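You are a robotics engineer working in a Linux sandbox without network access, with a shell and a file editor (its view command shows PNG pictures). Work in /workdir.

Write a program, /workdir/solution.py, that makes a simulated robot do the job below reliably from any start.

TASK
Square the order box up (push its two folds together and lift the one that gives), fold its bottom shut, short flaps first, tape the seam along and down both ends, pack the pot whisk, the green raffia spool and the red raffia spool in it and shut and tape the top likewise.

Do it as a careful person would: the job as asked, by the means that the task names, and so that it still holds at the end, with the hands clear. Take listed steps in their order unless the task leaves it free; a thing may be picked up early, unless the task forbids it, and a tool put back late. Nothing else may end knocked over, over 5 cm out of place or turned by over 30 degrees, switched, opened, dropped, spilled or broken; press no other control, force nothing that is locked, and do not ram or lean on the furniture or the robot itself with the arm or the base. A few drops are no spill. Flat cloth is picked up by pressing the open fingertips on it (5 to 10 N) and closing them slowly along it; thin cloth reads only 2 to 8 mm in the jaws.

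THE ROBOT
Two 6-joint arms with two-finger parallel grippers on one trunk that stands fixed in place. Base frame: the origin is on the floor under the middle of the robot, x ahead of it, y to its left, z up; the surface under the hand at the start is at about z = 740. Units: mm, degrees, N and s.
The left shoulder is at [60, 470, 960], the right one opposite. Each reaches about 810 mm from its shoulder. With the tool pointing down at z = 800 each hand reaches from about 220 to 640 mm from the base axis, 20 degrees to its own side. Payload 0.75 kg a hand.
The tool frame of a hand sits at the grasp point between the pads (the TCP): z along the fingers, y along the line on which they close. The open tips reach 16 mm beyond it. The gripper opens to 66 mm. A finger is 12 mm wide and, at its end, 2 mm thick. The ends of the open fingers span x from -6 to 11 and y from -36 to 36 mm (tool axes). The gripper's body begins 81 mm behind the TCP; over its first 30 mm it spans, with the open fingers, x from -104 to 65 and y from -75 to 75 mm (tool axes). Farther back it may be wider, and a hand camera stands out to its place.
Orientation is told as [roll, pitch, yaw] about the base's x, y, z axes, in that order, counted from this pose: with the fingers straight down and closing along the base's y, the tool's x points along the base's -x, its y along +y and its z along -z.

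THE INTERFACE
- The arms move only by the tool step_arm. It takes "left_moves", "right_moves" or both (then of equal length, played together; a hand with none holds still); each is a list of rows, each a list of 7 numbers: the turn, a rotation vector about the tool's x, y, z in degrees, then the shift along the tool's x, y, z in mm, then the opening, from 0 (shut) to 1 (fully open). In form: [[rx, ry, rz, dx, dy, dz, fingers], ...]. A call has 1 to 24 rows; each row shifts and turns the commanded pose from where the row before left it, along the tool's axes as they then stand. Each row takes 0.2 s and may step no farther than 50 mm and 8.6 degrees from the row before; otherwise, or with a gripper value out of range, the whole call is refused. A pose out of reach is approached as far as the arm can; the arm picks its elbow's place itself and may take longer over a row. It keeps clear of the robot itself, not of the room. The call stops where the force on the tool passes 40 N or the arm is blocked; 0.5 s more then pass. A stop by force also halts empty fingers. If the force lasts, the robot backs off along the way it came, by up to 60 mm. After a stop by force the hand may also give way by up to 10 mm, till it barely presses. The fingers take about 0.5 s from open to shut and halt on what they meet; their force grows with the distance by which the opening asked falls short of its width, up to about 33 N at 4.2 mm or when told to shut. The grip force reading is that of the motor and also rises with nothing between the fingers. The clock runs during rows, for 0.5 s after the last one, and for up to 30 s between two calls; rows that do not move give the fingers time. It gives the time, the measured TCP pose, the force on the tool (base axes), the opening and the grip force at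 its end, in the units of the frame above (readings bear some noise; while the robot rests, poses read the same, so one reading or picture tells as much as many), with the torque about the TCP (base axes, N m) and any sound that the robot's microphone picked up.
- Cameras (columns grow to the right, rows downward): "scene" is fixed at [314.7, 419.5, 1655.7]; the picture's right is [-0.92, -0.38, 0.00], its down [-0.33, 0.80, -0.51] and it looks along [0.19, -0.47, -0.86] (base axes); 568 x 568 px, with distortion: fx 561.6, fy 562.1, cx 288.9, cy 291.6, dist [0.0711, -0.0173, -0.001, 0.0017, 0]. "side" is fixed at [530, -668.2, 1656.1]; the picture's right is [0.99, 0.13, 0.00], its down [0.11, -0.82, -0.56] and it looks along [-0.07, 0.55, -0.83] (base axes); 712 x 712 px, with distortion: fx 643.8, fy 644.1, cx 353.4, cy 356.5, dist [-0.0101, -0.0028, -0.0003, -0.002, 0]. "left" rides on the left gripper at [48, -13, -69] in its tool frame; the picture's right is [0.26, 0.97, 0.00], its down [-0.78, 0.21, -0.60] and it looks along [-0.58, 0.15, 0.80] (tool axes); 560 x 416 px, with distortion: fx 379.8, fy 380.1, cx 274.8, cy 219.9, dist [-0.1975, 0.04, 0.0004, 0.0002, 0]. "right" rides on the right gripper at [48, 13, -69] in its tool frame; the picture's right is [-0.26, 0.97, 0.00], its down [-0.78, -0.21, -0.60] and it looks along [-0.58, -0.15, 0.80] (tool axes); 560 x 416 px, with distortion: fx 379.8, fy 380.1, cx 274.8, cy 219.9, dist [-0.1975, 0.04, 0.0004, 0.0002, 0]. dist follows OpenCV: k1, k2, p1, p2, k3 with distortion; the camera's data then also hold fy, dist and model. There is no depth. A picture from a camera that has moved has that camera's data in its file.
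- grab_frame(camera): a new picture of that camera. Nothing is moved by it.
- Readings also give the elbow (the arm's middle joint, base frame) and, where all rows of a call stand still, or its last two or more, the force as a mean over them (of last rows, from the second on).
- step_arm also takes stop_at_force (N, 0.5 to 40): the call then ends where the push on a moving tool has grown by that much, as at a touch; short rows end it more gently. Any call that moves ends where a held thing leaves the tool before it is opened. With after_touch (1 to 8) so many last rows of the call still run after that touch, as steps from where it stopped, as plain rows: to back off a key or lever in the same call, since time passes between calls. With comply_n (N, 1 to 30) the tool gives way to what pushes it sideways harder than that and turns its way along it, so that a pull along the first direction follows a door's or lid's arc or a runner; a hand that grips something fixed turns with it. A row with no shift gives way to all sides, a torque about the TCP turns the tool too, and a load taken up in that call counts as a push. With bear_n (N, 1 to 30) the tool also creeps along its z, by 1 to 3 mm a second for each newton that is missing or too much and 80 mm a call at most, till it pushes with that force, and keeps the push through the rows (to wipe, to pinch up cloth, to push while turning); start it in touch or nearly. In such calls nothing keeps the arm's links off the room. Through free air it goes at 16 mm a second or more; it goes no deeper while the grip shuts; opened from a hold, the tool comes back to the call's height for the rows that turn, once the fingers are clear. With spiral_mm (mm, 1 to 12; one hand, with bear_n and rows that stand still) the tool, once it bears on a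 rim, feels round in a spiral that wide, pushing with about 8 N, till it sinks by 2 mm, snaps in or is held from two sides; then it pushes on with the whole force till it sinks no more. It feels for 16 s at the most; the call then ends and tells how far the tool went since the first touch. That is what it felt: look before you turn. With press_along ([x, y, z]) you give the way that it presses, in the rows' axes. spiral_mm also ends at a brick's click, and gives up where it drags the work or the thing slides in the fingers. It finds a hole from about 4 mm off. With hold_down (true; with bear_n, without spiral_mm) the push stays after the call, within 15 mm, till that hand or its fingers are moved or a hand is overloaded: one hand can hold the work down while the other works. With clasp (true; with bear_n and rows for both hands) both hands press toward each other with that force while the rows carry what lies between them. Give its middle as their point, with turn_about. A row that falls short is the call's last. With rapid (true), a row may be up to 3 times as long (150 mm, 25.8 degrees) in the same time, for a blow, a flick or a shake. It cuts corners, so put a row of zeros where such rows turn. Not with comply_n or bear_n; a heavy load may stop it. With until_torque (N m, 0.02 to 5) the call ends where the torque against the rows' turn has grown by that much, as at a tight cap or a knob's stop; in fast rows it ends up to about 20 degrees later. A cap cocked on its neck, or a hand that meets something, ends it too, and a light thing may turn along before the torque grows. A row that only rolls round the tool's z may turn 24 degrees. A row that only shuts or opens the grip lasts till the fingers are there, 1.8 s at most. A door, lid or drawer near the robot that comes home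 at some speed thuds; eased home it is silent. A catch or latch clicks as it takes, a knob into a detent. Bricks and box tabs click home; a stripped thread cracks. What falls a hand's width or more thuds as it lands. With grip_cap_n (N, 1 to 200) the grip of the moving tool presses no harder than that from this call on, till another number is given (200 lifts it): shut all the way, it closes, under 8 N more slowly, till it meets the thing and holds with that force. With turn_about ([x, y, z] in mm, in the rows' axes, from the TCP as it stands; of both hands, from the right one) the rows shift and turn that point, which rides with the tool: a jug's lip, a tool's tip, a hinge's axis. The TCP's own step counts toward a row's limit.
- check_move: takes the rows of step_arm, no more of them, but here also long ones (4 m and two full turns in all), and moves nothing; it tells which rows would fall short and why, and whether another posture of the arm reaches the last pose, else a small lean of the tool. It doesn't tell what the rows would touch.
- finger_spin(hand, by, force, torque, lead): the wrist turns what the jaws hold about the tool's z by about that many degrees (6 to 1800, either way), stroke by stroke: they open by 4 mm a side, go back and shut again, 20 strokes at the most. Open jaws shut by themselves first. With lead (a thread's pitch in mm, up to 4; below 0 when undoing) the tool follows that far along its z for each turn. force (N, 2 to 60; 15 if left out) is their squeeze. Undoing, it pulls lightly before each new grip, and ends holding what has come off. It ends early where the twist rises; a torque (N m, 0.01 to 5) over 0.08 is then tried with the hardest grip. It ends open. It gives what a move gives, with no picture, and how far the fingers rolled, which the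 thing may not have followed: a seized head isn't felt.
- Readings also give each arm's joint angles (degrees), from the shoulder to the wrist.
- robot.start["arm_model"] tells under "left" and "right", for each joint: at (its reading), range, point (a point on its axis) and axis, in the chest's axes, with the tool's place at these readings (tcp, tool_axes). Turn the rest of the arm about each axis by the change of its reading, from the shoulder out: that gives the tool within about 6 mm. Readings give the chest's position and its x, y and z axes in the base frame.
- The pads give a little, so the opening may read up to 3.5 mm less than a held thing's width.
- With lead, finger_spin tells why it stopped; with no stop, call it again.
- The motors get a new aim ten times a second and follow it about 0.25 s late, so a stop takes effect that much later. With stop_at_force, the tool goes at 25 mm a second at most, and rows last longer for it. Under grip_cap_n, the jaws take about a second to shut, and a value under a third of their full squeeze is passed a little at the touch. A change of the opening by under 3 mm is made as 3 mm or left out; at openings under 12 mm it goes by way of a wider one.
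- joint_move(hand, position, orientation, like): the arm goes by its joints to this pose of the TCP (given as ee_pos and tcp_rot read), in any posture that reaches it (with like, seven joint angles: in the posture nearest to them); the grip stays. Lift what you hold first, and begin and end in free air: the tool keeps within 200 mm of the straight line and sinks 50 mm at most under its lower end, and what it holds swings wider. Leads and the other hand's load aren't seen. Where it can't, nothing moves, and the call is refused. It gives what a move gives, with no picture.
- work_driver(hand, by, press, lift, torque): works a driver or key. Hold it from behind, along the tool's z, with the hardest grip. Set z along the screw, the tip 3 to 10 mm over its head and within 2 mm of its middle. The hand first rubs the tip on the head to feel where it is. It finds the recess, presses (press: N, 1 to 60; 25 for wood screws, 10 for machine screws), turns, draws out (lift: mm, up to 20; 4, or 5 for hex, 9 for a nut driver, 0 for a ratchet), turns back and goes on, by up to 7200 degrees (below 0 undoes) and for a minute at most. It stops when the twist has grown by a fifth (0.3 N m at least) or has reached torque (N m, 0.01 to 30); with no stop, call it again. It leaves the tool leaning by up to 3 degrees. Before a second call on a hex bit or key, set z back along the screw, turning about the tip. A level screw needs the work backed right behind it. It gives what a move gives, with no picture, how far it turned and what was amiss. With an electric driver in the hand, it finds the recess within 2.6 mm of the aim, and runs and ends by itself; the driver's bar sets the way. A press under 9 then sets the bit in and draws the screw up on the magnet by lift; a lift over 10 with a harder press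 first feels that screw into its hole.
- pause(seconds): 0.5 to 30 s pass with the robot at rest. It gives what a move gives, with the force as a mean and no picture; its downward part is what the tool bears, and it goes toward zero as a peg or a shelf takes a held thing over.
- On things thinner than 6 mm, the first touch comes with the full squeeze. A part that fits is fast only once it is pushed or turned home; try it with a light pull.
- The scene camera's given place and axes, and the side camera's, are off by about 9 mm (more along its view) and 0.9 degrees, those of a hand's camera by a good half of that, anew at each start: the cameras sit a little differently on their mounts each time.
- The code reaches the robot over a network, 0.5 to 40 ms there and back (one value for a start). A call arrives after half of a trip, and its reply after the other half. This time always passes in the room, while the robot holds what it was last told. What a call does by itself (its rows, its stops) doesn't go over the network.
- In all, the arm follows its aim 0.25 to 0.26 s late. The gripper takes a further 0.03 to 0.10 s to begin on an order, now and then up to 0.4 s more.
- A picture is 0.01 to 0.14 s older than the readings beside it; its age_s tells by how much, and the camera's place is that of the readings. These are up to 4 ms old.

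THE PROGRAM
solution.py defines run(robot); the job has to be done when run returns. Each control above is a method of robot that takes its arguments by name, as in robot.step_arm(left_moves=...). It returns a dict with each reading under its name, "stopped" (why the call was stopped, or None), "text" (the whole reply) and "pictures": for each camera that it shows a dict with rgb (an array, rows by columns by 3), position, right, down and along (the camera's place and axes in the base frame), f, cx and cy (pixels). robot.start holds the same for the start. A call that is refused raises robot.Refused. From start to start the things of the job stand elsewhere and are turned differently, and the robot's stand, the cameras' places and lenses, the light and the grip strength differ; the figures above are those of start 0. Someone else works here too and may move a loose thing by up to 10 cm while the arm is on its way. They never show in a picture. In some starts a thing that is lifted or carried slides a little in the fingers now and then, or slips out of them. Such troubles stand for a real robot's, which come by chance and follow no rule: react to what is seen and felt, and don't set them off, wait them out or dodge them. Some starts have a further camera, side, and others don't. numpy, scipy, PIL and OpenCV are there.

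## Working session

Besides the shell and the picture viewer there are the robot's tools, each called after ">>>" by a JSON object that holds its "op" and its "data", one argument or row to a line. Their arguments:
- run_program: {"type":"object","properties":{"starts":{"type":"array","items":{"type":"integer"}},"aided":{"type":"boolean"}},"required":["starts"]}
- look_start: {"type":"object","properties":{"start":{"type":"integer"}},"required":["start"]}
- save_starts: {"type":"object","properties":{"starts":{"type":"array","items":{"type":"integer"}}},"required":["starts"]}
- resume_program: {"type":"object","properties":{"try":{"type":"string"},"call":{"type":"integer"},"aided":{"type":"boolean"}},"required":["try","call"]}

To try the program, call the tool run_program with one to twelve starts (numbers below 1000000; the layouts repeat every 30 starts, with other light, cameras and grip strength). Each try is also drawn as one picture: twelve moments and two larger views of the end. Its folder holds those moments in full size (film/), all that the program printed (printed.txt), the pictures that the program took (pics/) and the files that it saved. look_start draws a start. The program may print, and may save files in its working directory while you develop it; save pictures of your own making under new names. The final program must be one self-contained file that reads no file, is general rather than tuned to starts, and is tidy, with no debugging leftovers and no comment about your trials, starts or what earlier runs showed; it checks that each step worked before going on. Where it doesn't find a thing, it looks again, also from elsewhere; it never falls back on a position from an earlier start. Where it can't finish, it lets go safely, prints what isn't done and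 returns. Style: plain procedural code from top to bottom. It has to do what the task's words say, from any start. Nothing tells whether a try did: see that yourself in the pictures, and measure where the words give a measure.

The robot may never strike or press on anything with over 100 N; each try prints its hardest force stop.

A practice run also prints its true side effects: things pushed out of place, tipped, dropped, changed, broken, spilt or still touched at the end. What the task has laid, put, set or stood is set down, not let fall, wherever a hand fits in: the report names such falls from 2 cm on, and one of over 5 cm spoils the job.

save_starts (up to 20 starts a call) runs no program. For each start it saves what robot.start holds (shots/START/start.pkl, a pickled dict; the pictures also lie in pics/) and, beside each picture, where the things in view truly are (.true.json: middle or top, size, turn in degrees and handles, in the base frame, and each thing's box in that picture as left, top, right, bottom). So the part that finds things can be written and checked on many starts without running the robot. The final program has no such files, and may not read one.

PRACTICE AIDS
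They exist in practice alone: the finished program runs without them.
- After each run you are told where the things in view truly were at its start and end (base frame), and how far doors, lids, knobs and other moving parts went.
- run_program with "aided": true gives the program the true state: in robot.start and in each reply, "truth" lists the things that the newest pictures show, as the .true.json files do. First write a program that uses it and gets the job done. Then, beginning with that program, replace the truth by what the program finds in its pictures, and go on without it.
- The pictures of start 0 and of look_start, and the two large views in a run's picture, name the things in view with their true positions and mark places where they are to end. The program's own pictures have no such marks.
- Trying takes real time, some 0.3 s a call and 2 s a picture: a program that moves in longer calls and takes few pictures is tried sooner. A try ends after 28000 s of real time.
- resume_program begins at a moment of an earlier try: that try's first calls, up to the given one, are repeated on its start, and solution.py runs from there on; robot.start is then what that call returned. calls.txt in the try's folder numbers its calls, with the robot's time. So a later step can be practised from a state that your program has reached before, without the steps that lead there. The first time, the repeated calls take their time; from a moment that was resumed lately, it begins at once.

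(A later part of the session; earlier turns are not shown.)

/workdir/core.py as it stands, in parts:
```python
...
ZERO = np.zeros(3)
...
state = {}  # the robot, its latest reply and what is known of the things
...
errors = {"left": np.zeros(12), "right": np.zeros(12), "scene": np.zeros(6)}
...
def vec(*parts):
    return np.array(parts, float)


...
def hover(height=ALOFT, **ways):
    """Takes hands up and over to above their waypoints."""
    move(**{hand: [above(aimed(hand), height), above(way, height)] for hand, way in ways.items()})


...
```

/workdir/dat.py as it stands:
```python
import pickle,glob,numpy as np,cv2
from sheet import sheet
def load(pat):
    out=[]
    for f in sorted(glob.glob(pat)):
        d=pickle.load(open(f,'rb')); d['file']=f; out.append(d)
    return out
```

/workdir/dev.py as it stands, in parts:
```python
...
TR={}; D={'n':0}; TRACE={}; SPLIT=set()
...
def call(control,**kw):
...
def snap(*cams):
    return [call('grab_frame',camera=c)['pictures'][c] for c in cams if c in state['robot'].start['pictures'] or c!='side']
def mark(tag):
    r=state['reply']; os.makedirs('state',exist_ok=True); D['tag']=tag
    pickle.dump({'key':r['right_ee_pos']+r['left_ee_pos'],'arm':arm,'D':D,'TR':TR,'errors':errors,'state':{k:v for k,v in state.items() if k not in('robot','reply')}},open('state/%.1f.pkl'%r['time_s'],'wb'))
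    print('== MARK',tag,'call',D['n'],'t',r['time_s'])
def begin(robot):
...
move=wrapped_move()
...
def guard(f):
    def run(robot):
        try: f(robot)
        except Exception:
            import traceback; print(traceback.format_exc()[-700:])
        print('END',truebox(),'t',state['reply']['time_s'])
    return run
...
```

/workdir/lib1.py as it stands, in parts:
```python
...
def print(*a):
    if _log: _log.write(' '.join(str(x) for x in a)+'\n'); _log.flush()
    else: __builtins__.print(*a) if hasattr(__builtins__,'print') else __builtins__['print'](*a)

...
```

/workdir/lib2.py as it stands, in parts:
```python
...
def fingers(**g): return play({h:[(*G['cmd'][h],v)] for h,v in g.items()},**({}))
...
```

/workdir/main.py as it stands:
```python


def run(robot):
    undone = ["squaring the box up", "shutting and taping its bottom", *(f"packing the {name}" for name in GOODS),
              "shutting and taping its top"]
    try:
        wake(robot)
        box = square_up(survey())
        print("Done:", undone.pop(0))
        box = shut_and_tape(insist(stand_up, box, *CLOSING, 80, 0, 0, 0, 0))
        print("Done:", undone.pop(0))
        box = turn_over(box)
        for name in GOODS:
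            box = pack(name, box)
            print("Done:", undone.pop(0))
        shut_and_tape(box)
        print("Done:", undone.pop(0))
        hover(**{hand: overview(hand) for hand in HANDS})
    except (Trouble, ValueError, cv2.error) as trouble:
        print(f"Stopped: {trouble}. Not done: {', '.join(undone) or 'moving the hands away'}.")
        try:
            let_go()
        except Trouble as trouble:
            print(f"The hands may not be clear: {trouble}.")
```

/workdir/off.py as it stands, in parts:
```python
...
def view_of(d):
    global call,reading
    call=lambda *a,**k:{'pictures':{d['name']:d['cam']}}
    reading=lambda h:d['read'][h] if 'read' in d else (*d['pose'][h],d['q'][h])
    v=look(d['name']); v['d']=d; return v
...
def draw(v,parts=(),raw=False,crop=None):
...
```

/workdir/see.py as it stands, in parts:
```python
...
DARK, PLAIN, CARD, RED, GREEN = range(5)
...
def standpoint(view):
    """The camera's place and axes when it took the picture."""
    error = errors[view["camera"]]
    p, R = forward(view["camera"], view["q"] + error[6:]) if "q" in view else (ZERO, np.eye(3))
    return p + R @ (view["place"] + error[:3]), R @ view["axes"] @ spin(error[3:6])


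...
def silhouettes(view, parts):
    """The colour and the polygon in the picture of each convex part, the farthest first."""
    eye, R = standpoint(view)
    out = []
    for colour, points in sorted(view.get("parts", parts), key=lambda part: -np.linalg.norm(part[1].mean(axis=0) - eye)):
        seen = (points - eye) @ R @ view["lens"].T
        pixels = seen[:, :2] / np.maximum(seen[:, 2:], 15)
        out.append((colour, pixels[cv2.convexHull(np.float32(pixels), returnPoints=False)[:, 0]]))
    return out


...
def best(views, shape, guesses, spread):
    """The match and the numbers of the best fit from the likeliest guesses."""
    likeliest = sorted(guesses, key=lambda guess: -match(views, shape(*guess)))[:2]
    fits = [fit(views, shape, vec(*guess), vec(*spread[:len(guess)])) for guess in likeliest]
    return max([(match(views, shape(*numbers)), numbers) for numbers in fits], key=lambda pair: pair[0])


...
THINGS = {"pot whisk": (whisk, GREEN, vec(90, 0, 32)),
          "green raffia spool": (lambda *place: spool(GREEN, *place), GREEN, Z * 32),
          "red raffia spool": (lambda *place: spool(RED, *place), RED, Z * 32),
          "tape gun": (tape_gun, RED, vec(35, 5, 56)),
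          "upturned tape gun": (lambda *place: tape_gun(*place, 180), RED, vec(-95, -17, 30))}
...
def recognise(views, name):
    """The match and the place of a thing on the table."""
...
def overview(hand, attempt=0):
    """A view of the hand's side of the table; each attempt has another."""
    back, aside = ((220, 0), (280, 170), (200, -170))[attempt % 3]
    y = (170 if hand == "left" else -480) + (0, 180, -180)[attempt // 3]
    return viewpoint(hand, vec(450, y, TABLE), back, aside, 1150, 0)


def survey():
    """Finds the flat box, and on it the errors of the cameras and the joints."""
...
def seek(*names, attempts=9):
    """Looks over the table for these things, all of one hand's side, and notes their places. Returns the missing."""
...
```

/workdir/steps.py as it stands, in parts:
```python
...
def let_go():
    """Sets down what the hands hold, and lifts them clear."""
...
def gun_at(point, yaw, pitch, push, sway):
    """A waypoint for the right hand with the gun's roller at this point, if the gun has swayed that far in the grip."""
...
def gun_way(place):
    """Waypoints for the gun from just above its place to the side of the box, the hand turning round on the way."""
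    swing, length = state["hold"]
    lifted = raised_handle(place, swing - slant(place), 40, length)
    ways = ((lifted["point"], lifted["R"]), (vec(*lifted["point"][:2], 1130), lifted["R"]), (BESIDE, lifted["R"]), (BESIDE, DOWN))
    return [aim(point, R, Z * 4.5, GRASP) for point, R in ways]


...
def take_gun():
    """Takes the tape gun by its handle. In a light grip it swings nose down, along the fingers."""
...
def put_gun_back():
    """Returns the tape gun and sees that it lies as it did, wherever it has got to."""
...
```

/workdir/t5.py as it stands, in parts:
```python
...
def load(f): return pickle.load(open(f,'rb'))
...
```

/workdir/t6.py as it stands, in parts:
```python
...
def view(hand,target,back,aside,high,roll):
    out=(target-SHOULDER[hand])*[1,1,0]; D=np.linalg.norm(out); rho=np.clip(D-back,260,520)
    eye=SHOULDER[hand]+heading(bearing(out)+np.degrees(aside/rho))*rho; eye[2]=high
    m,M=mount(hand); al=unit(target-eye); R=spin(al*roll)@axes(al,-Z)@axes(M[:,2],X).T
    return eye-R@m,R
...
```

```bash
cd /workdir; cat off.py; ls runs/101_start21/data | head -50 | tr '\n' ' '; cat > c40.py <<'EOF'
import pickle,glob,cv2,numpy as np
ims=[]
for f in sorted(glob.glob('runs/102_start21/data/*right.pkl')):
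    d=pickle.load(open(f,'rb')); t=d['truth'].get('red tape gun')
    print(f[-14:],d['tag'],t and (t['centre'],t['yaw'],t['tilt']))
    im=cv2.resize(d['cam']['rgb'][...,::-1],(280,208)); cv2.putText(im,f[-13:-10],(4,14),0,.5,(0,255,255),1); ims.append(im)
ims=ims[:12]
cv2.imwrite('v/a.png',np.vstack([np.hstack(ims[i:i+4]) for i in (0,4,8)]))
EOF
python3 c40.py
```

```text
# offline harness: exec core+see and feed pickles
import sys,time
from dat import *
exec(open('/workdir/core.py').read()+open('/workdir/see.py').read())
np.set_printoptions(precision=1,suppress=True,linewidth=200)
def reset():
    state.update(table={},taped=False)
    for k in errors: errors[k]=errors[k]*0
def view_of(d):
    global call,reading
    call=lambda *a,**k:{'pictures':{d['name']:d['cam']}}
    reading=lambda h:d['read'][h] if 'read' in d else (*d['pose'][h],d['q'][h])
    v=look(d['name']); v['d']=d; return v
PAL=np.uint8([[0,0,0],[200,200,200],[80,130,170],[0,0,255],[0,200,0],[0,150,255]])
def draw(v,parts=(),raw=False,crop=None):
    if raw:
        c=v['d']['cam']; K=np.array([[c['f'],0,c['cx']],[0,c['fy'],c['cy']],[0,0,1]])
        im=cv2.remap(c['rgb'][...,::-1].copy(),*cv2.initUndistortRectifyMap(K,c['dist'],None,v['lens'],v['colours'].shape[::-1],cv2.CV_32FC1),1)
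    else:
        im=PAL[v['colours']]; o=np.int32(v["outline"][v["outline"][:,2]>0]); im[o[:,1],o[:,0]]=(255,0,255)
    k=2; im=cv2.resize(im,None,fx=k,fy=k,interpolation=cv2.INTER_CUBIC if raw else cv2.INTER_NEAREST); S=silhouettes(v,parts)
    for _,p in S: cv2.polylines(im,[np.int32((p*k+(k-1)/2)*16)],True,(255,255,0),1,cv2.LINE_AA,4)
    if crop is not None and S:
        P=np.vstack([p for _,p in S])*k; c=(P.min(0)+P.max(0))/2; r=np.ptp(P,axis=0).max()/2+crop
        im=cv2.getRectSubPix(im,(int(min(2*r,1400)),)*2,(float(c[0]),float(c[1])))
    return im
def true_box(T):
    b=T['order box']; c=np.array(b['centre']); piv=np.array(T['front bottom flap']['pivot'])
    u=heading(b['yaw']); w=unit(piv-c); w=unit(w-u*(w@u)); n=np.cross(w,u); th=T['left wall']['now']
    return c+75*(u*cos(th)+n*sin(th))+n*1.75,u,w,th
198_right.pkl 200_right.pkl 204_scene.pkl 205_right.pkl 208_scene.pkl 209_right.pkl 212_scene.pkl 213_right.pkl 214_left.pkl 220_left.pkl 226_scene.pkl 230_scene.pkl 231_left.pkl 233_scene.pkl 234_left.pkl 236_scene.pkl 237_left.pkl 240_scene.pkl 242_scene.pkl 244_scene.pkl 250_scene.pkl 264_right.pkl 267_scene.pkl 268_left.pkl 269_right.pkl 272_left.pkl 273_right.pkl 293_scene.pkl 294_right.pkl 298_right.pkl 300_right.pkl 305_scene.pkl 306_right.pkl 309_scene.pkl 310_right.pkl 313_scene.pkl 314_right.pkl 315_left.pkl 320_left.pkl 326_scene.pkl 330_scene.pkl 331_left.pkl 333_scene.pkl 334_left.pkl 336_scene.pkl 337_left.pkl /198_right.pkl reach_true/pick ([500.0, -590.0, 769.0], 31.0, 0)
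/200_right.pkl reach_true/pick ([500.0, -590.0, 769.0], 31.0, 0)
/224_right.pkl go ([528.0, -606.0, 767.0], 30.0, 176)
/226_right.pkl go ([528.0, -606.0, 767.0], 30.0, 176)
/228_right.pkl go ([528.0, -606.0, 767.0], 30.0, 176)
/230_right.pkl go ([528.0, -606.0, 767.0], 30.0, 176)
/232_right.pkl go ([528.0, -606.0, 767.0], 30.0, 176)
/236_right.pkl reach_true/pick ([528.0, -606.0, 767.0], 30.0, 176)
/238_right.pkl reach_true/pick ([528.0, -606.0, 767.0], 30.0, 176)
/260_right.pkl peer_at/put_gun_back ([507.0, -584.0, 769.0], 30.0, 0)
/263_right.pkl peer_at/reach_for ([507.0, -584.0, 769.0], 30.0, 0)
/265_right.pkl reach_for/pick ([507.0, -584.0, 769.0], 30.0, 0)
```

View /workdir/v/a.png

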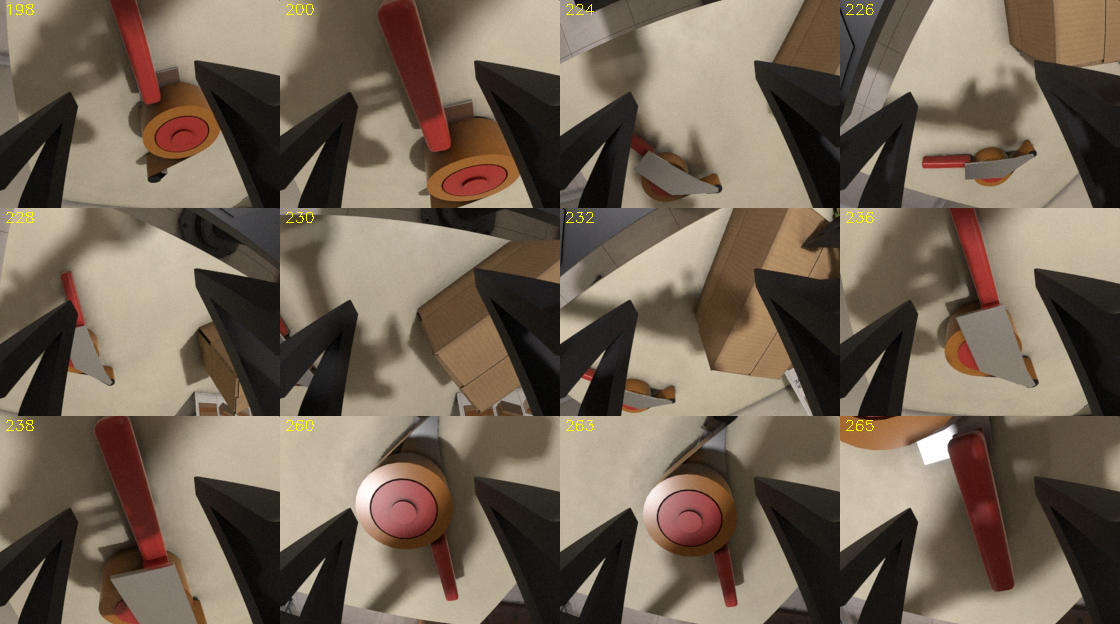

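```bash
cd /workdir; cat > c41.py <<'EOF'
from off import *
import pickle,glob
def load(n):
    d=pickle.load(open('runs/102_start21/data/%d_right.pkl'%n,'rb')); state.update(d['state']); errors.update(d['errors']); return view_of(d)
ims=[]
for n in (224,226,228,236,238):
    v=load(n); sh=THINGS['upturned tape gun'][0]
    s,p=best([v],sh,[vec(528,-606,30)],(4,4,2))
    print(n,'%.2f'%s,p,[c for c,_ in silhouettes(v,sh(*p))],{k:'%.2f'%recognise([v],k)[0] for k in list(THINGS)[3:]})
    ims.append(cv2.resize(draw(v,sh(*p)),(350,278)))
cv2.imwrite('v/a.png',np.hstack(ims[2:]))
EOF
python3 c41.py
```

```text
224 0.06 [ 516.1 -589.7   36.4] [3, 2, 2, 3, 0] {'tape gun': '0.00', 'upturned tape gun': '0.19'}
226 -0.09 [ 519.  -592.1   33.3] [3, 2, 2, 3, 0] {'tape gun': '0.02', 'upturned tape gun': '0.74'}
228 -0.97 [ 520.4 -605.    31. ] [2, 3, 2, 0, 3] {'tape gun': '0.00', 'upturned tape gun': '0.58'}
236 -0.95 [ 519.6 -604.1   30.8] [2, 3, 2, 0, 3] {'tape gun': '0.00', 'upturned tape gun': '0.87'}
238 -0.82 [ 528. -606.   30.] [2, 3, 0, 2, 3] {'tape gun': '0.00', 'upturned tape gun': '0.84'}
```

```bash
cd /workdir; cat > c41.py <<'EOF'
from off import *
import pickle,glob
def load(n):
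    d=pickle.load(open('runs/102_start21/data/%d_right.pkl'%n,'rb')); state.update(d['state']); errors.update(d['errors']); return view_of(d)
ims=[]; sh=THINGS['upturned tape gun'][0]
p0=recognise([load(236)],'upturned tape gun')[1]; print(p0)
for n in (224,226,228,236,238):
    v=load(n)
    s,p=best([v],sh,[p0],(4,4,2))
    print(n,'%.2f'%s,p,[c for c,_ in silhouettes(v,sh(*p))])
    ims.append(cv2.resize(draw(v,sh(*p)),(350,278)))
cv2.imwrite('v/a.png',np.hstack(ims[2:]))
# drawing order at the real close check
for R_,high in ((0,125),(0,55)):
    pass
EOF
python3 c41.py; grep -n "REAR" runs/102_start21/solution.py | head; sed -n '/^def reach_true/,/^run/p' runs/102_start21/solution.py
```

```text
[ 355.4 -699.9  208. ]
224 -0.37 [ 358.2 -695.9  208.4] [2, 3, 2, 3, 0]
226 0.18 [ 356.7 -695.9  208.6] [2, 3, 0, 2, 3]
228 -0.18 [ 365.1 -697.4  210. ] [3, 3, 2, 2, 0]
236 0.83 [ 357.4 -701.2  210.2] [2, 3, 3, 2, 0]
238 0.81 [ 356.7 -701.   209.7] [2, 3, 3, 2, 0]
712:        return raised_handle(place, 0, high) if name == "tape gun" else raised_handle(place, 0, high - 3, REAR, 180)
1072:SWING, REAR = 50, 60  # how far the gun hangs down from square to the fingers; the handle's end, behind the usual pinch
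1126:    state["hold"] = vec(SWING + 5, REAR)
1127:    ways = [raised_handle(place, dip, high, REAR, 180) for dip, high in ((15, 0), (35, 0), (55, 0), (65, 170))]
def reach_true(name):
    pl=trueplace(); print('true place',pl); state['places'][name]=pl
    w=grasp(name,pl,125); w['grip']=1; hover(right=w); move(right=w); look('right')
    move(right=grasp(name,pl,55)); look('right'); settle('right'); move(right=grasp(name,pl),step=14)
THINGS['upturned tape gun']=THINGS['tape gun']
def go(robot):
    global reach_for
    begin(robot); box=state['box']; state.update(home=state['places']['tape gun'],borrowed=True); real=reach_for; reach_for=reach_true; D['rep']=1
    take_upturned_gun(); return_gun(); rep('flipped')
    for k in range(5): hover(right=overview('right',k)); look('right')
    take_upturned_gun(); return_gun(); rep('back'); reach_for=real; D['rep']=0
    put_gun_back(); take_gun(); tried(tape,box,0); put_gun_back(); box=find_box(box); taped(box)
run=guard(go)
```

View /workdir/v/a.png

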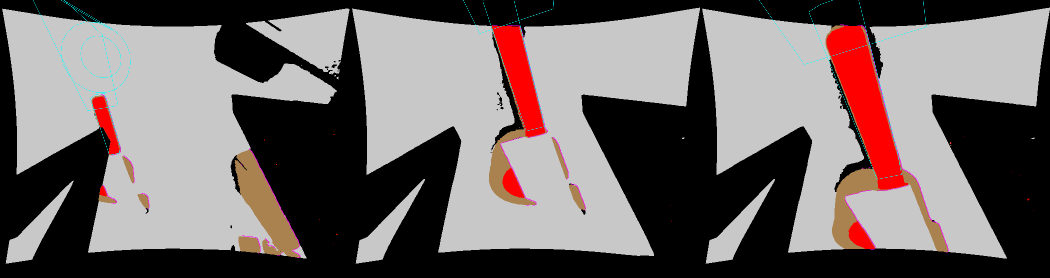

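```bash
cd /workdir; cat > c41.py <<'EOF'
from off import *
import pickle,glob
def load(n):
    d=pickle.load(open('runs/102_start21/data/%d_right.pkl'%n,'rb')); state.update(d['state']); errors.update(d['errors']); return view_of(d)
ims=[]; sh=THINGS['upturned tape gun'][0]
p0=vec(510,-577,30)
for n in (224,226,228,236,238):
    v=load(n)
    s,p=best([v],sh,[p0],(4,4,2))
    print(n,'%.2f'%s,p,[c for c,_ in silhouettes(v,sh(*p))],recognise([v],'upturned tape gun'))
    ims.append(cv2.resize(draw(v,sh(*p),raw=True),(525,417)))
cv2.imwrite('v/a.png',np.hstack(ims[3:]))
EOF
python3 c41.py
```

```text
224 0.43 [ 513.1 -577.8   26.3] [2, 3, 2, 0, 3] (np.float64(0.19172019985724484), array([ 478.9, -742.7,  266.5]))
226 0.67 [ 508.  -577.2   28.1] [3, 2, 2, 3, 0] (np.float64(0.7411857707509882), array([ 513.2, -577.1,   28. ]))
228 0.49 [ 508.6 -577.8   29. ] [2, 3, 2, 0, 3] (np.float64(0.582935500253936), array([ 513.4, -579.1,   28. ]))
236 0.76 [ 511.8 -578.6   28.2] [2, 3, 2, 0, 3] (np.float64(0.8704203323558158), array([ 355.4, -699.9,  208. ]))
238 0.44 [ 510.  -578.2   28.1] [2, 3, 0, 2, 3] (np.float64(0.8394267585603324), array([ 354.2, -700.3,  208. ]))
```

View /workdir/v/a.png

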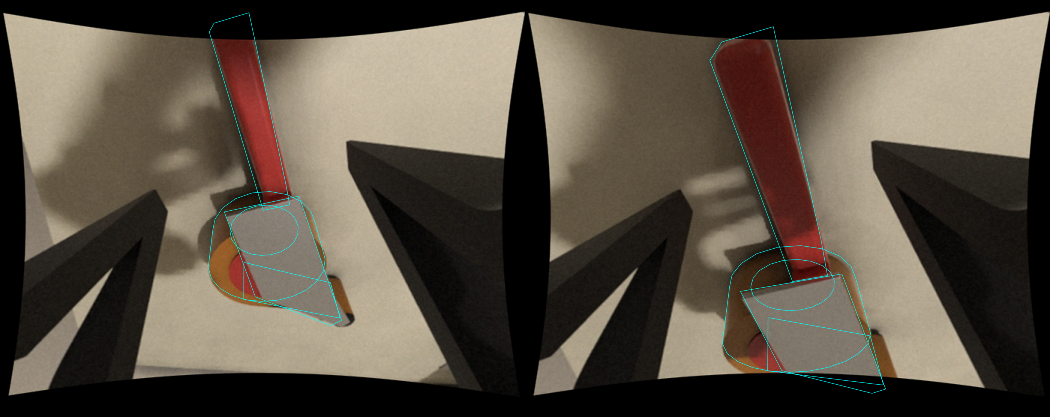

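```bash
cd /workdir; cat > ed2.py <<'EOF'
def sub(fn, a, b):
    s=open(fn).read(); assert s.count(a)==1,(fn,a,s.count(a)); open(fn,'w').write(s.replace(a,b))
sub('see.py','''    """The colour and the polygon in the picture of each convex part, the farthest first."""
    eye, R = standpoint(view)
    out = []
    for colour, points in sorted(view.get("parts", parts), key=lambda part: -np.linalg.norm(part[1].mean(axis=0) - eye)):
''','''    """The colour and the polygon in the picture of each convex part: the farthest first, and dark covers last."""
    eye, R = standpoint(view)
    out = []
    for colour, points in sorted(view.get("parts", parts),
                                 key=lambda part: (part[0] == DARK, -np.linalg.norm(part[1].mean(axis=0) - eye))):
''')
EOF
python3 ed2.py; python3 c41.py; grep -l "tilt" /dev/null; python3 - <<'EOF'
import glob,pickle,collections,os
# where did the gun ever lie after a slip, in saved dev data
for d in sorted(glob.glob('/workdir/runs/*/log.txt')):
    t=open(d,errors='ignore').read()
    if 'left the tool' in t:
        print(d[14:-8],[l.strip()[:60] for l in t.splitlines() if 'left the tool' in l])
EOF
```

```text
224 0.52 [ 513.1 -577.8   26.3] [2, 3, 2, 3, 0] (np.float64(0.5500967117988395), array([ 512.4, -578.7,   28. ]))
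226 0.67 [ 508.  -577.2   28.1] [3, 2, 2, 3, 0] (np.float64(0.7446798917944094), array([ 513.1, -577. ,   27.5]))
228 0.49 [ 508.6 -577.8   29. ] [2, 3, 2, 3, 0] (np.float64(0.6475800954328562), array([ 515.1, -578.1,   28. ]))
236 0.79 [ 511.8 -578.6   28.2] [2, 3, 2, 3, 0] (np.float64(0.8704203323558158), array([ 355.4, -699.9,  208. ]))
238 0.79 [ 510.  -578.2   28.1] [2, 3, 2, 3, 0] (np.float64(0.8394267585603324), array([ 354.2, -700.3,  208. ]))
048_start7 ['#150 stopped in row 19 (left hand): the held thing left the ']
049_start27 ['#18 stopped in row 1 (right hand): the held thing left the t']
076_start3 ['#388 return_gun:1085 stopped in row 5 (right hand): the held']
100_start18 ['#371 take_gun:1110 stopped in row 7 (right hand): the held t', '#435 tape:1206 heard: thud | stopped in row 1 (right hand): ']
101_start21 ['#339 return_gun:1120 heard: snap, thud | stopped in row 11 (']
102_start21 ['#269 take_gun:1117 stopped in row 6 (right hand): the held t']
```

```bash
cd /workdir; cat > e1.py <<'EOF'
def gunnow(tag):
    TR.pop('red tape gun',0)
    for k in (0,1,2,6,3):
        hover(right=overview('right',k)); snap('right')
        if 'red tape gun' in TR: break
    g=TR.get('red tape gun'); print('##',tag,D['n'],g and (g['centre'],g['yaw'],'tilt',g['tilt'],'handle',g['handles'][0]))
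def job(robot):
    begin(robot); box=survey(); state['box']=box; seek('tape gun'); mark('survey'); st=int(os.getcwd().split('start')[-1]); gunnow('home')
    for k in range(3):
        take_gun(); W=gun_way(state['home']); kind=(st+k*2)%5
        if kind==0: move(right=gun_at(vec(400,-470,915),-48,95,ZERO,0))
        if kind==1: pass
        if kind==2: move(right=W[2])
        if kind==3: move(right=[W[2],W[1]])
        if kind==4: move(right=[W[2],W[1],{**W[1],'point':(W[1]['point']+W[0]['point'])/2}])
        fingers(right=66); call('pause',seconds=1.5); let_go(); gunnow('dropped %d'%kind); mark('dropped')
        put_gun_back(); gunnow('back')
run=guard(job)
EOF
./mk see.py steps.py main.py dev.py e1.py
```

```text
(no output)
```

>>> {"op": "run_program", "data": {
  "starts": [0,1,2,3,4,5],
  "aided": true
}}

```text
start 0: the program ran to its end; ended at 503 s after 248 calls; force stops 0; side effects: none; picture: runs/115_start0/film.png
truly, at the start (base frame, mm): order box middle [511.0, -188.0, 742.0], turned -96.0 degrees; pot whisk middle [432.0, 15.0, 764.0], turned -86.0 degrees; order box inside top [457.0, -182.0, 818.0], turned -96.0 degrees; green raffia spool middle [552.0, 115.0, 768.0], turned -164.0 degrees; red raffia spool middle [372.0, 189.0, 768.0], turned 163.0 degrees; order box left bottom flap middle [423.0, -116.0, 748.0], turned to 0.0 degrees (shut 90.0, open 0.0); order box back bottom flap middle [397.0, -327.0, 751.0], turned to 0.0 degrees (shut 90.0, open 0.0); order box front bottom flap middle [413.0, -178.0, 742.0], turned to 0.0 degrees (shut 90.0, open 0.0); order box right bottom flap middle [394.0, -389.0, 744.0], turned to -0.0 degrees (shut 90.0, open 0.0); order box back wall middle [495.0, -337.0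, 751.0], turned to 178.0 degrees (shut 90.0, open 0.0); order box left wall middle [518.0, -126.0, 748.0], turned to 2.0 degrees (shut 90.0, open 0.0); order box right wall middle [488.0, -400.0, 744.0], turned to 2.0 degrees (shut 90.0, open 0.0); order box back top flap middle [593.0, -348.0, 751.0], turned to 0.0 degrees (shut 90.0, open 0.0); order box front top flap middle [609.0, -199.0, 742.0], turned to 0.0 degrees (shut 90.0, open 0.0); order box left top flap middle [612.0, -136.0, 748.0], turned to 0.0 degrees (shut 90.0, open 0.0); order box right top flap middle [583.0, -410.0, 744.0], turned to -0.0 degrees (shut 90.0, open 0.0)
truly, at the end (base frame, mm): order box middle [514.0, -127.0, 770.0], turned -98.0 degrees; pot whisk middle [432.0, 20.0, 764.0], turned -86.0 degrees; order box inside top [460.0, -128.0, 847.0], turned -98.0 degrees; green raffia spool middle [552.0, 115.0, 768.0], turned -164.0 degrees; red raffia spool middle [372.0, 189.0, 768.0], turned 163.0 degrees; order box right bottom flap middle [390.0, -322.0, 751.0], turned to 1.0 degrees (shut 90.0, open 0.0); order box back bottom flap middle [395.0, -261.0, 764.0], turned to -0.7 degrees (shut 90.0, open 0.0); order box right wall middle [484.0, -336.0, 748.0], turned to 2.0 degrees (shut 90.0, open 0.0); order box back wall middle [493.0, -275.0, 762.0], turned to 178.0 degrees (shut 90.0, open 0.0); order box right top flap middle [578.0, -349.0, 748.0], turned to 0.6 degrees (shut 90.0, open 0.0); red tape gun middle [606.0, -592.0, 769.0], turned 21.0 degrees; order box back top flap middle [590.0, -289.0, 761.0], turned to -0.3 degrees (shut 90.0, open 0.0)
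truly, parts that move: order box left bottom flap turns from 90 (shut) to 0 (open) degrees: 0 at the start, 0 to 0 on the way, 0 at the end; order box back bottom flap turns from 90 (shut) to 0 (open) degrees: 0 at the start, -1.1 to 0 on the way, -0.7 at the end; order box front bottom flap turns from 90 (shut) to 0 (open) degrees: 0 at the start, 0 to 1.2 on the way, 1.2 at the end; order box right bottom flap turns from 90 (shut) to 0 (open) degrees: -0 at the start, -0 to 1 on the way, 1 at the end; order box back wall turns from 90 (shut) to 0 (open) degrees: 178 at the start, 177.9 to 178 on the way, 178 at the end; order box left wall turns from 90 (shut) to 0 (open) degrees: 2 at the start, 2 to 2.1 on the way, 2 at the end; order box right wall turns from 90 (shut) to 0 (open) degrees: 2 at the start, 2 to 2.1 on the way, 2 at the end; order box back top flap turns from 90 (shut) to 0 (open) degrees: 0 at the start, -0.3 to 0 on the way, -0.3 at the end

start 1: the program ran to its end; ended at 693 s after 396 calls; force stops 0; side effects: none; picture: runs/115_start1/film.png
truly, at the start (base frame, mm): order box middle [440.0, 24.0, 742.0], turned -73.0 degrees; pot whisk middle [502.0, 256.0, 764.0], turned -90.0 degrees; order box inside top [388.0, 9.0, 818.0], turned -73.0 degrees; green raffia spool middle [316.0, 254.0, 768.0], turned 142.0 degrees; red raffia spool middle [427.0, 340.0, 768.0], turned 110.0 degrees; order box front bottom flap middle [345.0, -4.0, 742.0], turned to 0.0 degrees (shut 90.0, open 0.0); order box left bottom flap middle [331.0, 57.0, 748.0], turned to 0.0 degrees (shut 90.0, open 0.0); order box back bottom flap middle [388.0, -148.0, 751.0], turned to 0.0 degrees (shut 90.0, open 0.0); order box left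 wall middle [422.0, 84.0, 748.0], turned to 2.0 degrees (shut 90.0, open 0.0); order box right bottom flap middle [410.0, -207.0, 744.0], turned to -0.0 degrees (shut 90.0, open 0.0); order box back wall middle [483.0, -119.0, 751.0], turned to 178.0 degrees (shut 90.0, open 0.0); order box left top flap middle [513.0, 112.0, 748.0], turned to 0.0 degrees (shut 90.0, open 0.0); order box right wall middle [501.0, -179.0, 744.0], turned to 2.0 degrees (shut 90.0, open 0.0); order box front top flap middle [534.0, 53.0, 742.0], turned to 0.0 degrees (shut 90.0, open 0.0); order box back top flap middle [578.0, -91.0, 751.0], turned to 0.0 degrees (shut 90.0, open 0.0)
truly, at the end (base frame, mm): order box middle [440.0, 24.0, 742.0], turned -73.0 degrees; pot whisk middle [502.0, 256.0, 764.0], turned -90.0 degrees; order box inside top [388.0, 9.0, 818.0], turned -73.0 degrees; green raffia spool middle [316.0, 254.0, 768.0], turned 142.0 degrees; red raffia spool middle [427.0, 340.0, 768.0], turned 110.0 degrees; red tape gun middle [509.0, -483.0, 786.0], turned -15.0 degrees; order box left bottom flap middle [331.0, 57.0, 748.0], turned to 0.0 degrees (shut 90.0, open 0.0); order box left wall middle [422.0, 84.0, 748.0], turned to 2.0 degrees (shut 90.0, open 0.0); order box left top flap middle [513.0, 112.0, 748.0], turned to 0.0 degrees (shut 90.0, open 0.0); order box front bottom flap middle [345.0, -4.0, 742.0], turned to 0.0 degrees (shut 90.0, open 0.0)
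truly, parts that move: order box front bottom flap turns from 90 (shut) to 0 (open) degrees: 0 at the start, 0 to 0 on the way, 0 at the end; order box left bottom flap turns from 90 (shut) to 0 (open) degrees: 0 at the start, 0 to 0 on the way, 0 at the end; order box back bottom flap turns from 90 (shut) to 0 (open) degrees: 0 at the start, 0 to 0 on the way, 0 at the end; order box left wall turns from 90 (shut) to 0 (open) degrees: 2 at the start, 2 to 2 on the way, 2 at the end; order box right bottom flap turns from 90 (shut) to 0 (open) degrees: -0 at the start, -0 to -0 on the way, -0 at the end; order box back wall turns from 90 (shut) to 0 (open) degrees: 178 at the start, 178 to 178 on the way, 178 at the end; order box left top flap turns from 90 (shut) to 0 (open) degrees: 0 at the start, 0 to 0 on the way, 0 at the end; order box right wall turns from 90 (shut) to 0 (open) degrees: 2 at the start, 2 to 2 on the way, 2 at the end

start 2: the program ran to its end; ended at 544 s after 308 calls; force stops 0; side effects: none; picture: runs/115_start2/film.png
truly, at the start (base frame, mm): order box middle [439.0, -192.0, 742.0], turned -98.0 degrees; pot whisk middle [381.0, 177.0, 764.0], turned -168.0 degrees; order box inside top [385.0, -185.0, 818.0], turned -98.0 degrees; green raffia spool middle [577.0, 145.0, 768.0], turned 142.0 degrees; red raffia spool middle [285.0, 51.0, 768.0], turned 89.0 degrees; order box back wall middle [418.0, -341.0, 751.0], turned to 178.0 degrees (shut 90.0, open 0.0); order box back bottom flap middle [320.0, -327.0, 751.0], turned to 0.0 degrees (shut 90.0, open 0.0); order box back top flap middle [516.0, -355.0, 751.0], turned to 0.0 degrees (shut 90.0, open 0.0); order box right wall middle [409.0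, -403.0, 744.0], turned to 2.0 degrees (shut 90.0, open 0.0); order box right bottom flap middle [315.0, -390.0, 744.0], turned to -0.0 degrees (shut 90.0, open 0.0); order box right top flap middle [504.0, -416.0, 744.0], turned to -0.0 degrees (shut 90.0, open 0.0); order box front bottom flap middle [341.0, -179.0, 742.0], turned to 0.0 degrees (shut 90.0, open 0.0); order box front top flap middle [537.0, -206.0, 742.0], turned to 0.0 degrees (shut 90.0, open 0.0); order box left wall middle [448.0, -130.0, 748.0], turned to 2.0 degrees (shut 90.0, open 0.0); order box left bottom flap middle [354.0, -117.0, 748.0], turned to 0.0 degrees (shut 90.0, open 0.0); order box left top flap middle [542.0, -144.0, 748.0], turned to 0.0 degrees (shut 90.0, open 0.0)
truly, at the end (base frame, mm): pot whisk middle [381.0, 177.0, 764.0], turned -168.0 degrees; order box inside top [387.0, -186.0, 823.0], turned -99.0 degrees; green raffia spool middle [577.0, 145.0, 768.0], turned 142.0 degrees; red raffia spool middle [285.0, 51.0, 768.0], turned 89.0 degrees; red tape gun middle [331.0, -402.0, 776.0], turned 10.0 degrees; order box back bottom flap middle [321.0, -325.0, 750.0], turned to 0.4 degrees (shut 90.0, open 0.0); order box right bottom flap middle [315.0, -387.0, 742.0], turned to 0.0 degrees (shut 90.0, open 0.0); order box back wall middle [419.0, -340.0, 750.0], turned to 178.0 degrees (shut 90.0, open 0.0); order box right wall middle [409.0, -402.0, 742.0], turned to 2.0 degrees (shut 90.0, open 0.0)
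truly, parts that move: order box back wall turns from 90 (shut) to 0 (open) degrees: 178 at the start, 178 to 178 on the way, 178 at the end; order box back bottom flap turns from 90 (shut) to 0 (open) degrees: 0 at the start, 0 to 0.4 on the way, 0.4 at the end; order box back top flap turns from 90 (shut) to 0 (open) degrees: 0 at the start, -0.4 to 0 on the way, -0.4 at the end; order box right wall turns from 90 (shut) to 0 (open) degrees: 2 at the start, 2 to 2 on the way, 2 at the end; order box right bottom flap turns from 90 (shut) to 0 (open) degrees: -0 at the start, -0 to -0 on the way, 0 at the end; order box right top flap turns from 90 (shut) to 0 (open) degrees: -0 at the start, -0 to 0.7 on the way, 0.7 at the end; order box front bottom flap turns from 90 (shut) to 0 (open) degrees: 0 at the start, 0 to 0.2 on the way, 0.2 at the end; order box front top flap turns from 90 (shut) to 0 (open) degrees: 0 at the start, 0 to 0.7 on the way, 0.7 at the end

start 3: the program ran to its end; ended at 1182 s after 615 calls; force stops 3, the hardest at 42 N; side effects: order gun is still touched; picture: runs/115_start3/film.png
truly, at the start (base frame, mm): order box middle [455.0, -102.0, 742.0], turned -116.0 degrees; pot whisk middle [297.0, 252.0, 764.0], turned -175.0 degrees; order box inside top [405.0, -78.0, 818.0], turned -116.0 degrees; green raffia spool middle [457.0, 136.0, 768.0], turned 3.0 degrees; red raffia spool middle [433.0, 234.0, 768.0], turned 152.0 degrees; order box back bottom flap middle [301.0, -194.0, 751.0], turned to 0.0 degrees (shut 90.0, open 0.0); order box front bottom flap middle [365.0, -59.0, 742.0], turned to 0.0 degrees (shut 90.0, open 0.0); order box right bottom flap middle [277.0, -253.0, 744.0],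 turned to -0.0 degrees (shut 90.0, open 0.0); order box left bottom flap middle [396.0, -4.0, 748.0], turned to 0.0 degrees (shut 90.0, open 0.0); order box back wall middle [390.0, -237.0, 751.0], turned to 178.0 degrees (shut 90.0, open 0.0); order box right wall middle [363.0, -294.0, 744.0], turned to 2.0 degrees (shut 90.0, open 0.0); order box left wall middle [482.0, -45.0, 748.0], turned to 2.0 degrees (shut 90.0, open 0.0); order box back top flap middle [479.0, -280.0, 751.0], turned to 0.0 degrees (shut 90.0, open 0.0); order box front top flap middle [544.0, -145.0, 742.0], turned to 0.0 degrees (shut 90.0, open 0.0); leaflet middle [732.0, 20.0, 873.0], turned -90.0 degrees; order box left top flap middle [567.0, -87.0, 748.0], turned to 0.0 degrees (shut 90.0, open 0.0)
truly, at the end (base frame, mm): pot whisk middle [297.0, 252.0, 764.0], turned -175.0 degrees; order box inside top [380.0, -54.0, 818.0], turned -129.0 degrees; green raffia spool middle [457.0, 136.0, 768.0], turned 3.0 degrees; red raffia spool middle [433.0, 234.0, 768.0], turned 152.0 degrees; red tape gun middle [453.0, -471.0, 1036.0], turned 2.0 degrees; order box left bottom flap middle [389.0, 20.0, 748.0], turned to 0.3 degrees (shut 90.0, open 0.0)
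truly, parts that move: order box back bottom flap turns from 90 (shut) to 0 (open) degrees: 0 at the start, 0 to 0.2 on the way, 0.2 at the end; order box front bottom flap turns from 90 (shut) to 0 (open) degrees: 0 at the start, 0 to 0.2 on the way, 0.1 at the end; order box right bottom flap turns from 90 (shut) to 0 (open) degrees: -0 at the start, -0 to 0.2 on the way, 0.2 at the end; order box left bottom flap turns from 90 (shut) to 0 (open) degrees: 0 at the start, 0 to 0.3 on the way, 0.3 at the end; order box back wall turns from 90 (shut) to 0 (open) degrees: 178 at the start, 178 to 178 on the way, 178 at the end; order box right wall turns from 90 (shut) to 0 (open) degrees: 2 at the start, 2 to 2 on the way, 2 at the end; order box left wall turns from 90 (shut) to 0 (open) degrees: 2 at the start, 2 to 2 on the way, 2 at the end; order box back top flap turns from 90 (shut) to 0 (open) degrees: 0 at the start, 0 to 0.7 on the way, 0.5 at the end

start 4: the program ran to its end; ended at 943 s after 511 calls; force stops 0; side effects: none; picture: runs/115_start4/film.png
truly, at the start (base frame, mm): order box middle [452.0, -71.0, 742.0], turned -98.0 degrees; pot whisk middle [396.0, 185.0, 764.0], turned 110.0 degrees; order box inside top [398.0, -63.0, 818.0], turned -98.0 degrees; green raffia spool middle [489.0, 318.0, 768.0], turned -18.0 degrees; red raffia spool middle [603.0, 228.0, 768.0], turned -92.0 degrees; order box front bottom flap middle [354.0, -57.0, 742.0], turned to 0.0 degrees (shut 90.0, open 0.0); order box left bottom flap middle [367.0, 4.0, 748.0], turned to 0.0 degrees (shut 90.0, open 0.0); order box left wall middle [461.0, -9.0, 748.0], turned to 2.0 degrees (shut 90.0, open 0.0); order box back bottom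 flap middle [333.0, -206.0, 751.0], turned to 0.0 degrees (shut 90.0, open 0.0); order box back wall middle [431.0, -219.0, 751.0], turned to 178.0 degrees (shut 90.0, open 0.0); order box left top flap middle [555.0, -22.0, 748.0], turned to 0.0 degrees (shut 90.0, open 0.0); order box front top flap middle [550.0, -85.0, 742.0], turned to 0.0 degrees (shut 90.0, open 0.0); order box right bottom flap middle [328.0, -268.0, 744.0], turned to -0.0 degrees (shut 90.0, open 0.0); order box right wall middle [422.0, -282.0, 744.0], turned to 2.0 degrees (shut 90.0, open 0.0); order box back top flap middle [529.0, -233.0, 751.0], turned to 0.0 degrees (shut 90.0, open 0.0); order box right top flap middle [516.0, -295.0, 744.0], turned to -0.0 degrees (shut 90.0, open 0.0)
truly, at the end (base frame, mm): order box middle [433.0, -74.0, 742.0], turned -105.0 degrees; pot whisk middle [396.0, 185.0, 764.0], turned 110.0 degrees; order box inside top [381.0, -60.0, 819.0], turned -105.0 degrees; green raffia spool middle [489.0, 318.0, 768.0], turned -18.0 degrees; red raffia spool middle [603.0, 228.0, 768.0], turned -92.0 degrees; order box back bottom flap middle [299.0, -193.0, 751.0], turned to 0.2 degrees (shut 90.0, open 0.0); red tape gun middle [425.0, -221.0, 780.0], turned 28.0 degrees; order box back wall middle [395.0, -218.0, 751.0], turned to 178.0 degrees (shut 90.0, open 0.0); order box front bottom flap middle [338.0, -48.0, 742.0], turned to 0.2 degrees (shut 90.0, open 0.0); order box right bottom flap middle [287.0, -254.0, 744.0], turned to 0.0 degrees (shut 90.0, open 0.0); order box right wall middle [378.0, -279.0, 744.0], turned to 2.0 degrees (shut 90.0, open 0.0); order box left bottom flap middle [358.0, 11.0, 748.0], turned to -0.0 degrees (shut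 90.0, open 0.0); order box left wall middle [450.0, -13.0, 748.0], turned to 2.0 degrees (shut 90.0, open 0.0); order box back top flap middle [490.0, -244.0, 751.0], turned to 0.4 degrees (shut 90.0, open 0.0); order box front top flap middle [529.0, -99.0, 742.0], turned to 0.5 degrees (shut 90.0, open 0.0); order box right top flap middle [470.0, -304.0, 744.0], turned to -0.0 degrees (shut 90.0, open 0.0)
truly, parts that move: order box front bottom flap turns from 90 (shut) to 0 (open) degrees: 0 at the start, 0 to 0.4 on the way, 0.2 at the end; order box left bottom flap turns from 90 (shut) to 0 (open) degrees: 0 at the start, 0 to 0 on the way, -0 at the end; order box left wall turns from 90 (shut) to 0 (open) degrees: 2 at the start, 2 to 2 on the way, 2 at the end; order box back bottom flap turns from 90 (shut) to 0 (open) degrees: 0 at the start, 0 to 0.2 on the way, 0.2 at the end; order box back wall turns from 90 (shut) to 0 (open) degrees: 178 at the start, 178 to 178 on the way, 178 at the end; order box left top flap turns from 90 (shut) to 0 (open) degrees: 0 at the start, 0 to 0 on the way, 0 at the end; order box front top flap turns from 90 (shut) to 0 (open) degrees: 0 at the start, 0 to 0.5 on the way, 0.5 at the end; order box right bottom flap turns from 90 (shut) to 0 (open) degrees: -0 at the start, -0.1 to -0 on the way, 0 at the end

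start 5: the program ran to its end; ended at 950 s after 556 calls; force stops 0; side effects: none; picture: runs/115_start5/film.png
truly, at the start (base frame, mm): order box middle [548.0, -264.0, 742.0], turned -86.0 degrees; pot whisk middle [374.0, 50.0, 764.0], turned 25.0 degrees; order box inside top [493.0, -267.0, 818.0], turned -86.0 degrees; green raffia spool middle [505.0, 148.0, 768.0], turned -73.0 degrees; red raffia spool middle [501.0, 16.0, 768.0], turned 127.0 degrees; order box front bottom flap middle [449.0, -270.0, 742.0], turned to 0.0 degrees (shut 90.0, open 0.0); order box left bottom flap middle [449.0, -208.0, 748.0], turned to 0.0 degrees (shut 90.0, open 0.0); order box back bottom flap middle [459.0, -420.0, 751.0], turned to 0.0 degrees (shut 90.0, open 0.0); order box left wall middle [543.0, -201.0, 748.0], turned to 2.0 degrees (shut 90.0, open 0.0); order box back wall middle [558.0, -413.0, 751.0], turned to 178.0 degrees (shut 90.0, open 0.0); order box right bottom flap middle [467.0, -482.0, 744.0], turned to -0.0 degrees (shut 90.0, open 0.0); order box front top flap middle [646.0, -257.0, 742.0], turned to 0.0 degrees (shut 90.0, open 0.0); order box left top flap middle [638.0, -195.0, 748.0], turned to 0.0 degrees (shut 90.0, open 0.0); order box back top flap middle [656.0, -407.0, 751.0], turned to 0.0 degrees (shut 90.0, open 0.0); red tape gun middle [532.0, -633.0, 769.0], turned 34.0 degrees
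truly, at the end (base frame, mm): order box middle [548.0, -262.0, 742.0], turned -86.0 degrees; pot whisk middle [374.0, 50.0, 764.0], turned 25.0 degrees; order box inside top [494.0, -266.0, 818.0], turned -86.0 degrees; green raffia spool middle [505.0, 148.0, 768.0], turned -73.0 degrees; red raffia spool middle [501.0, 16.0, 768.0], turned 127.0 degrees; order box left bottom flap middle [450.0, -206.0, 748.0], turned to 0.2 degrees (shut 90.0, open 0.0); order box left wall middle [544.0, -200.0, 748.0], turned to 2.0 degrees (shut 90.0, open 0.0); order box front bottom flap middle [450.0, -269.0, 742.0], turned to 0.2 degrees (shut 90.0, open 0.0); order box left top flap middle [639.0, -194.0, 748.0], turned to 0.3 degrees (shut 90.0, open 0.0); order box front top flap middle [647.0, -256.0, 742.0], turned to 0.0 degrees (shut 90.0, open 0.0)
truly, parts that move: order box front bottom flap turns from 90 (shut) to 0 (open) degrees: 0 at the start, 0 to 0.2 on the way, 0.2 at the end; order box left bottom flap turns from 90 (shut) to 0 (open) degrees: 0 at the start, 0 to 0.2 on the way, 0.2 at the end; order box back bottom flap turns from 90 (shut) to 0 (open) degrees: 0 at the start, 0 to 0.4 on the way, 0.4 at the end; order box left wall turns from 90 (shut) to 0 (open) degrees: 2 at the start, 2 to 2 on the way, 2 at the end; order box back wall turns from 90 (shut) to 0 (open) degrees: 178 at the start, 178 to 178 on the way, 178 at the end; order box right bottom flap turns from 90 (shut) to 0 (open) degrees: -0 at the start, -0 to -0 on the way, 0 at the end; order box front top flap turns from 90 (shut) to 0 (open) degrees: 0 at the start, 0 to 0 on the way, 0 at the end; order box left top flap turns from 90 (shut) to 0 (open) degrees: 0 at the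 start, 0 to 0.3 on the way, 0.3 at the end
```

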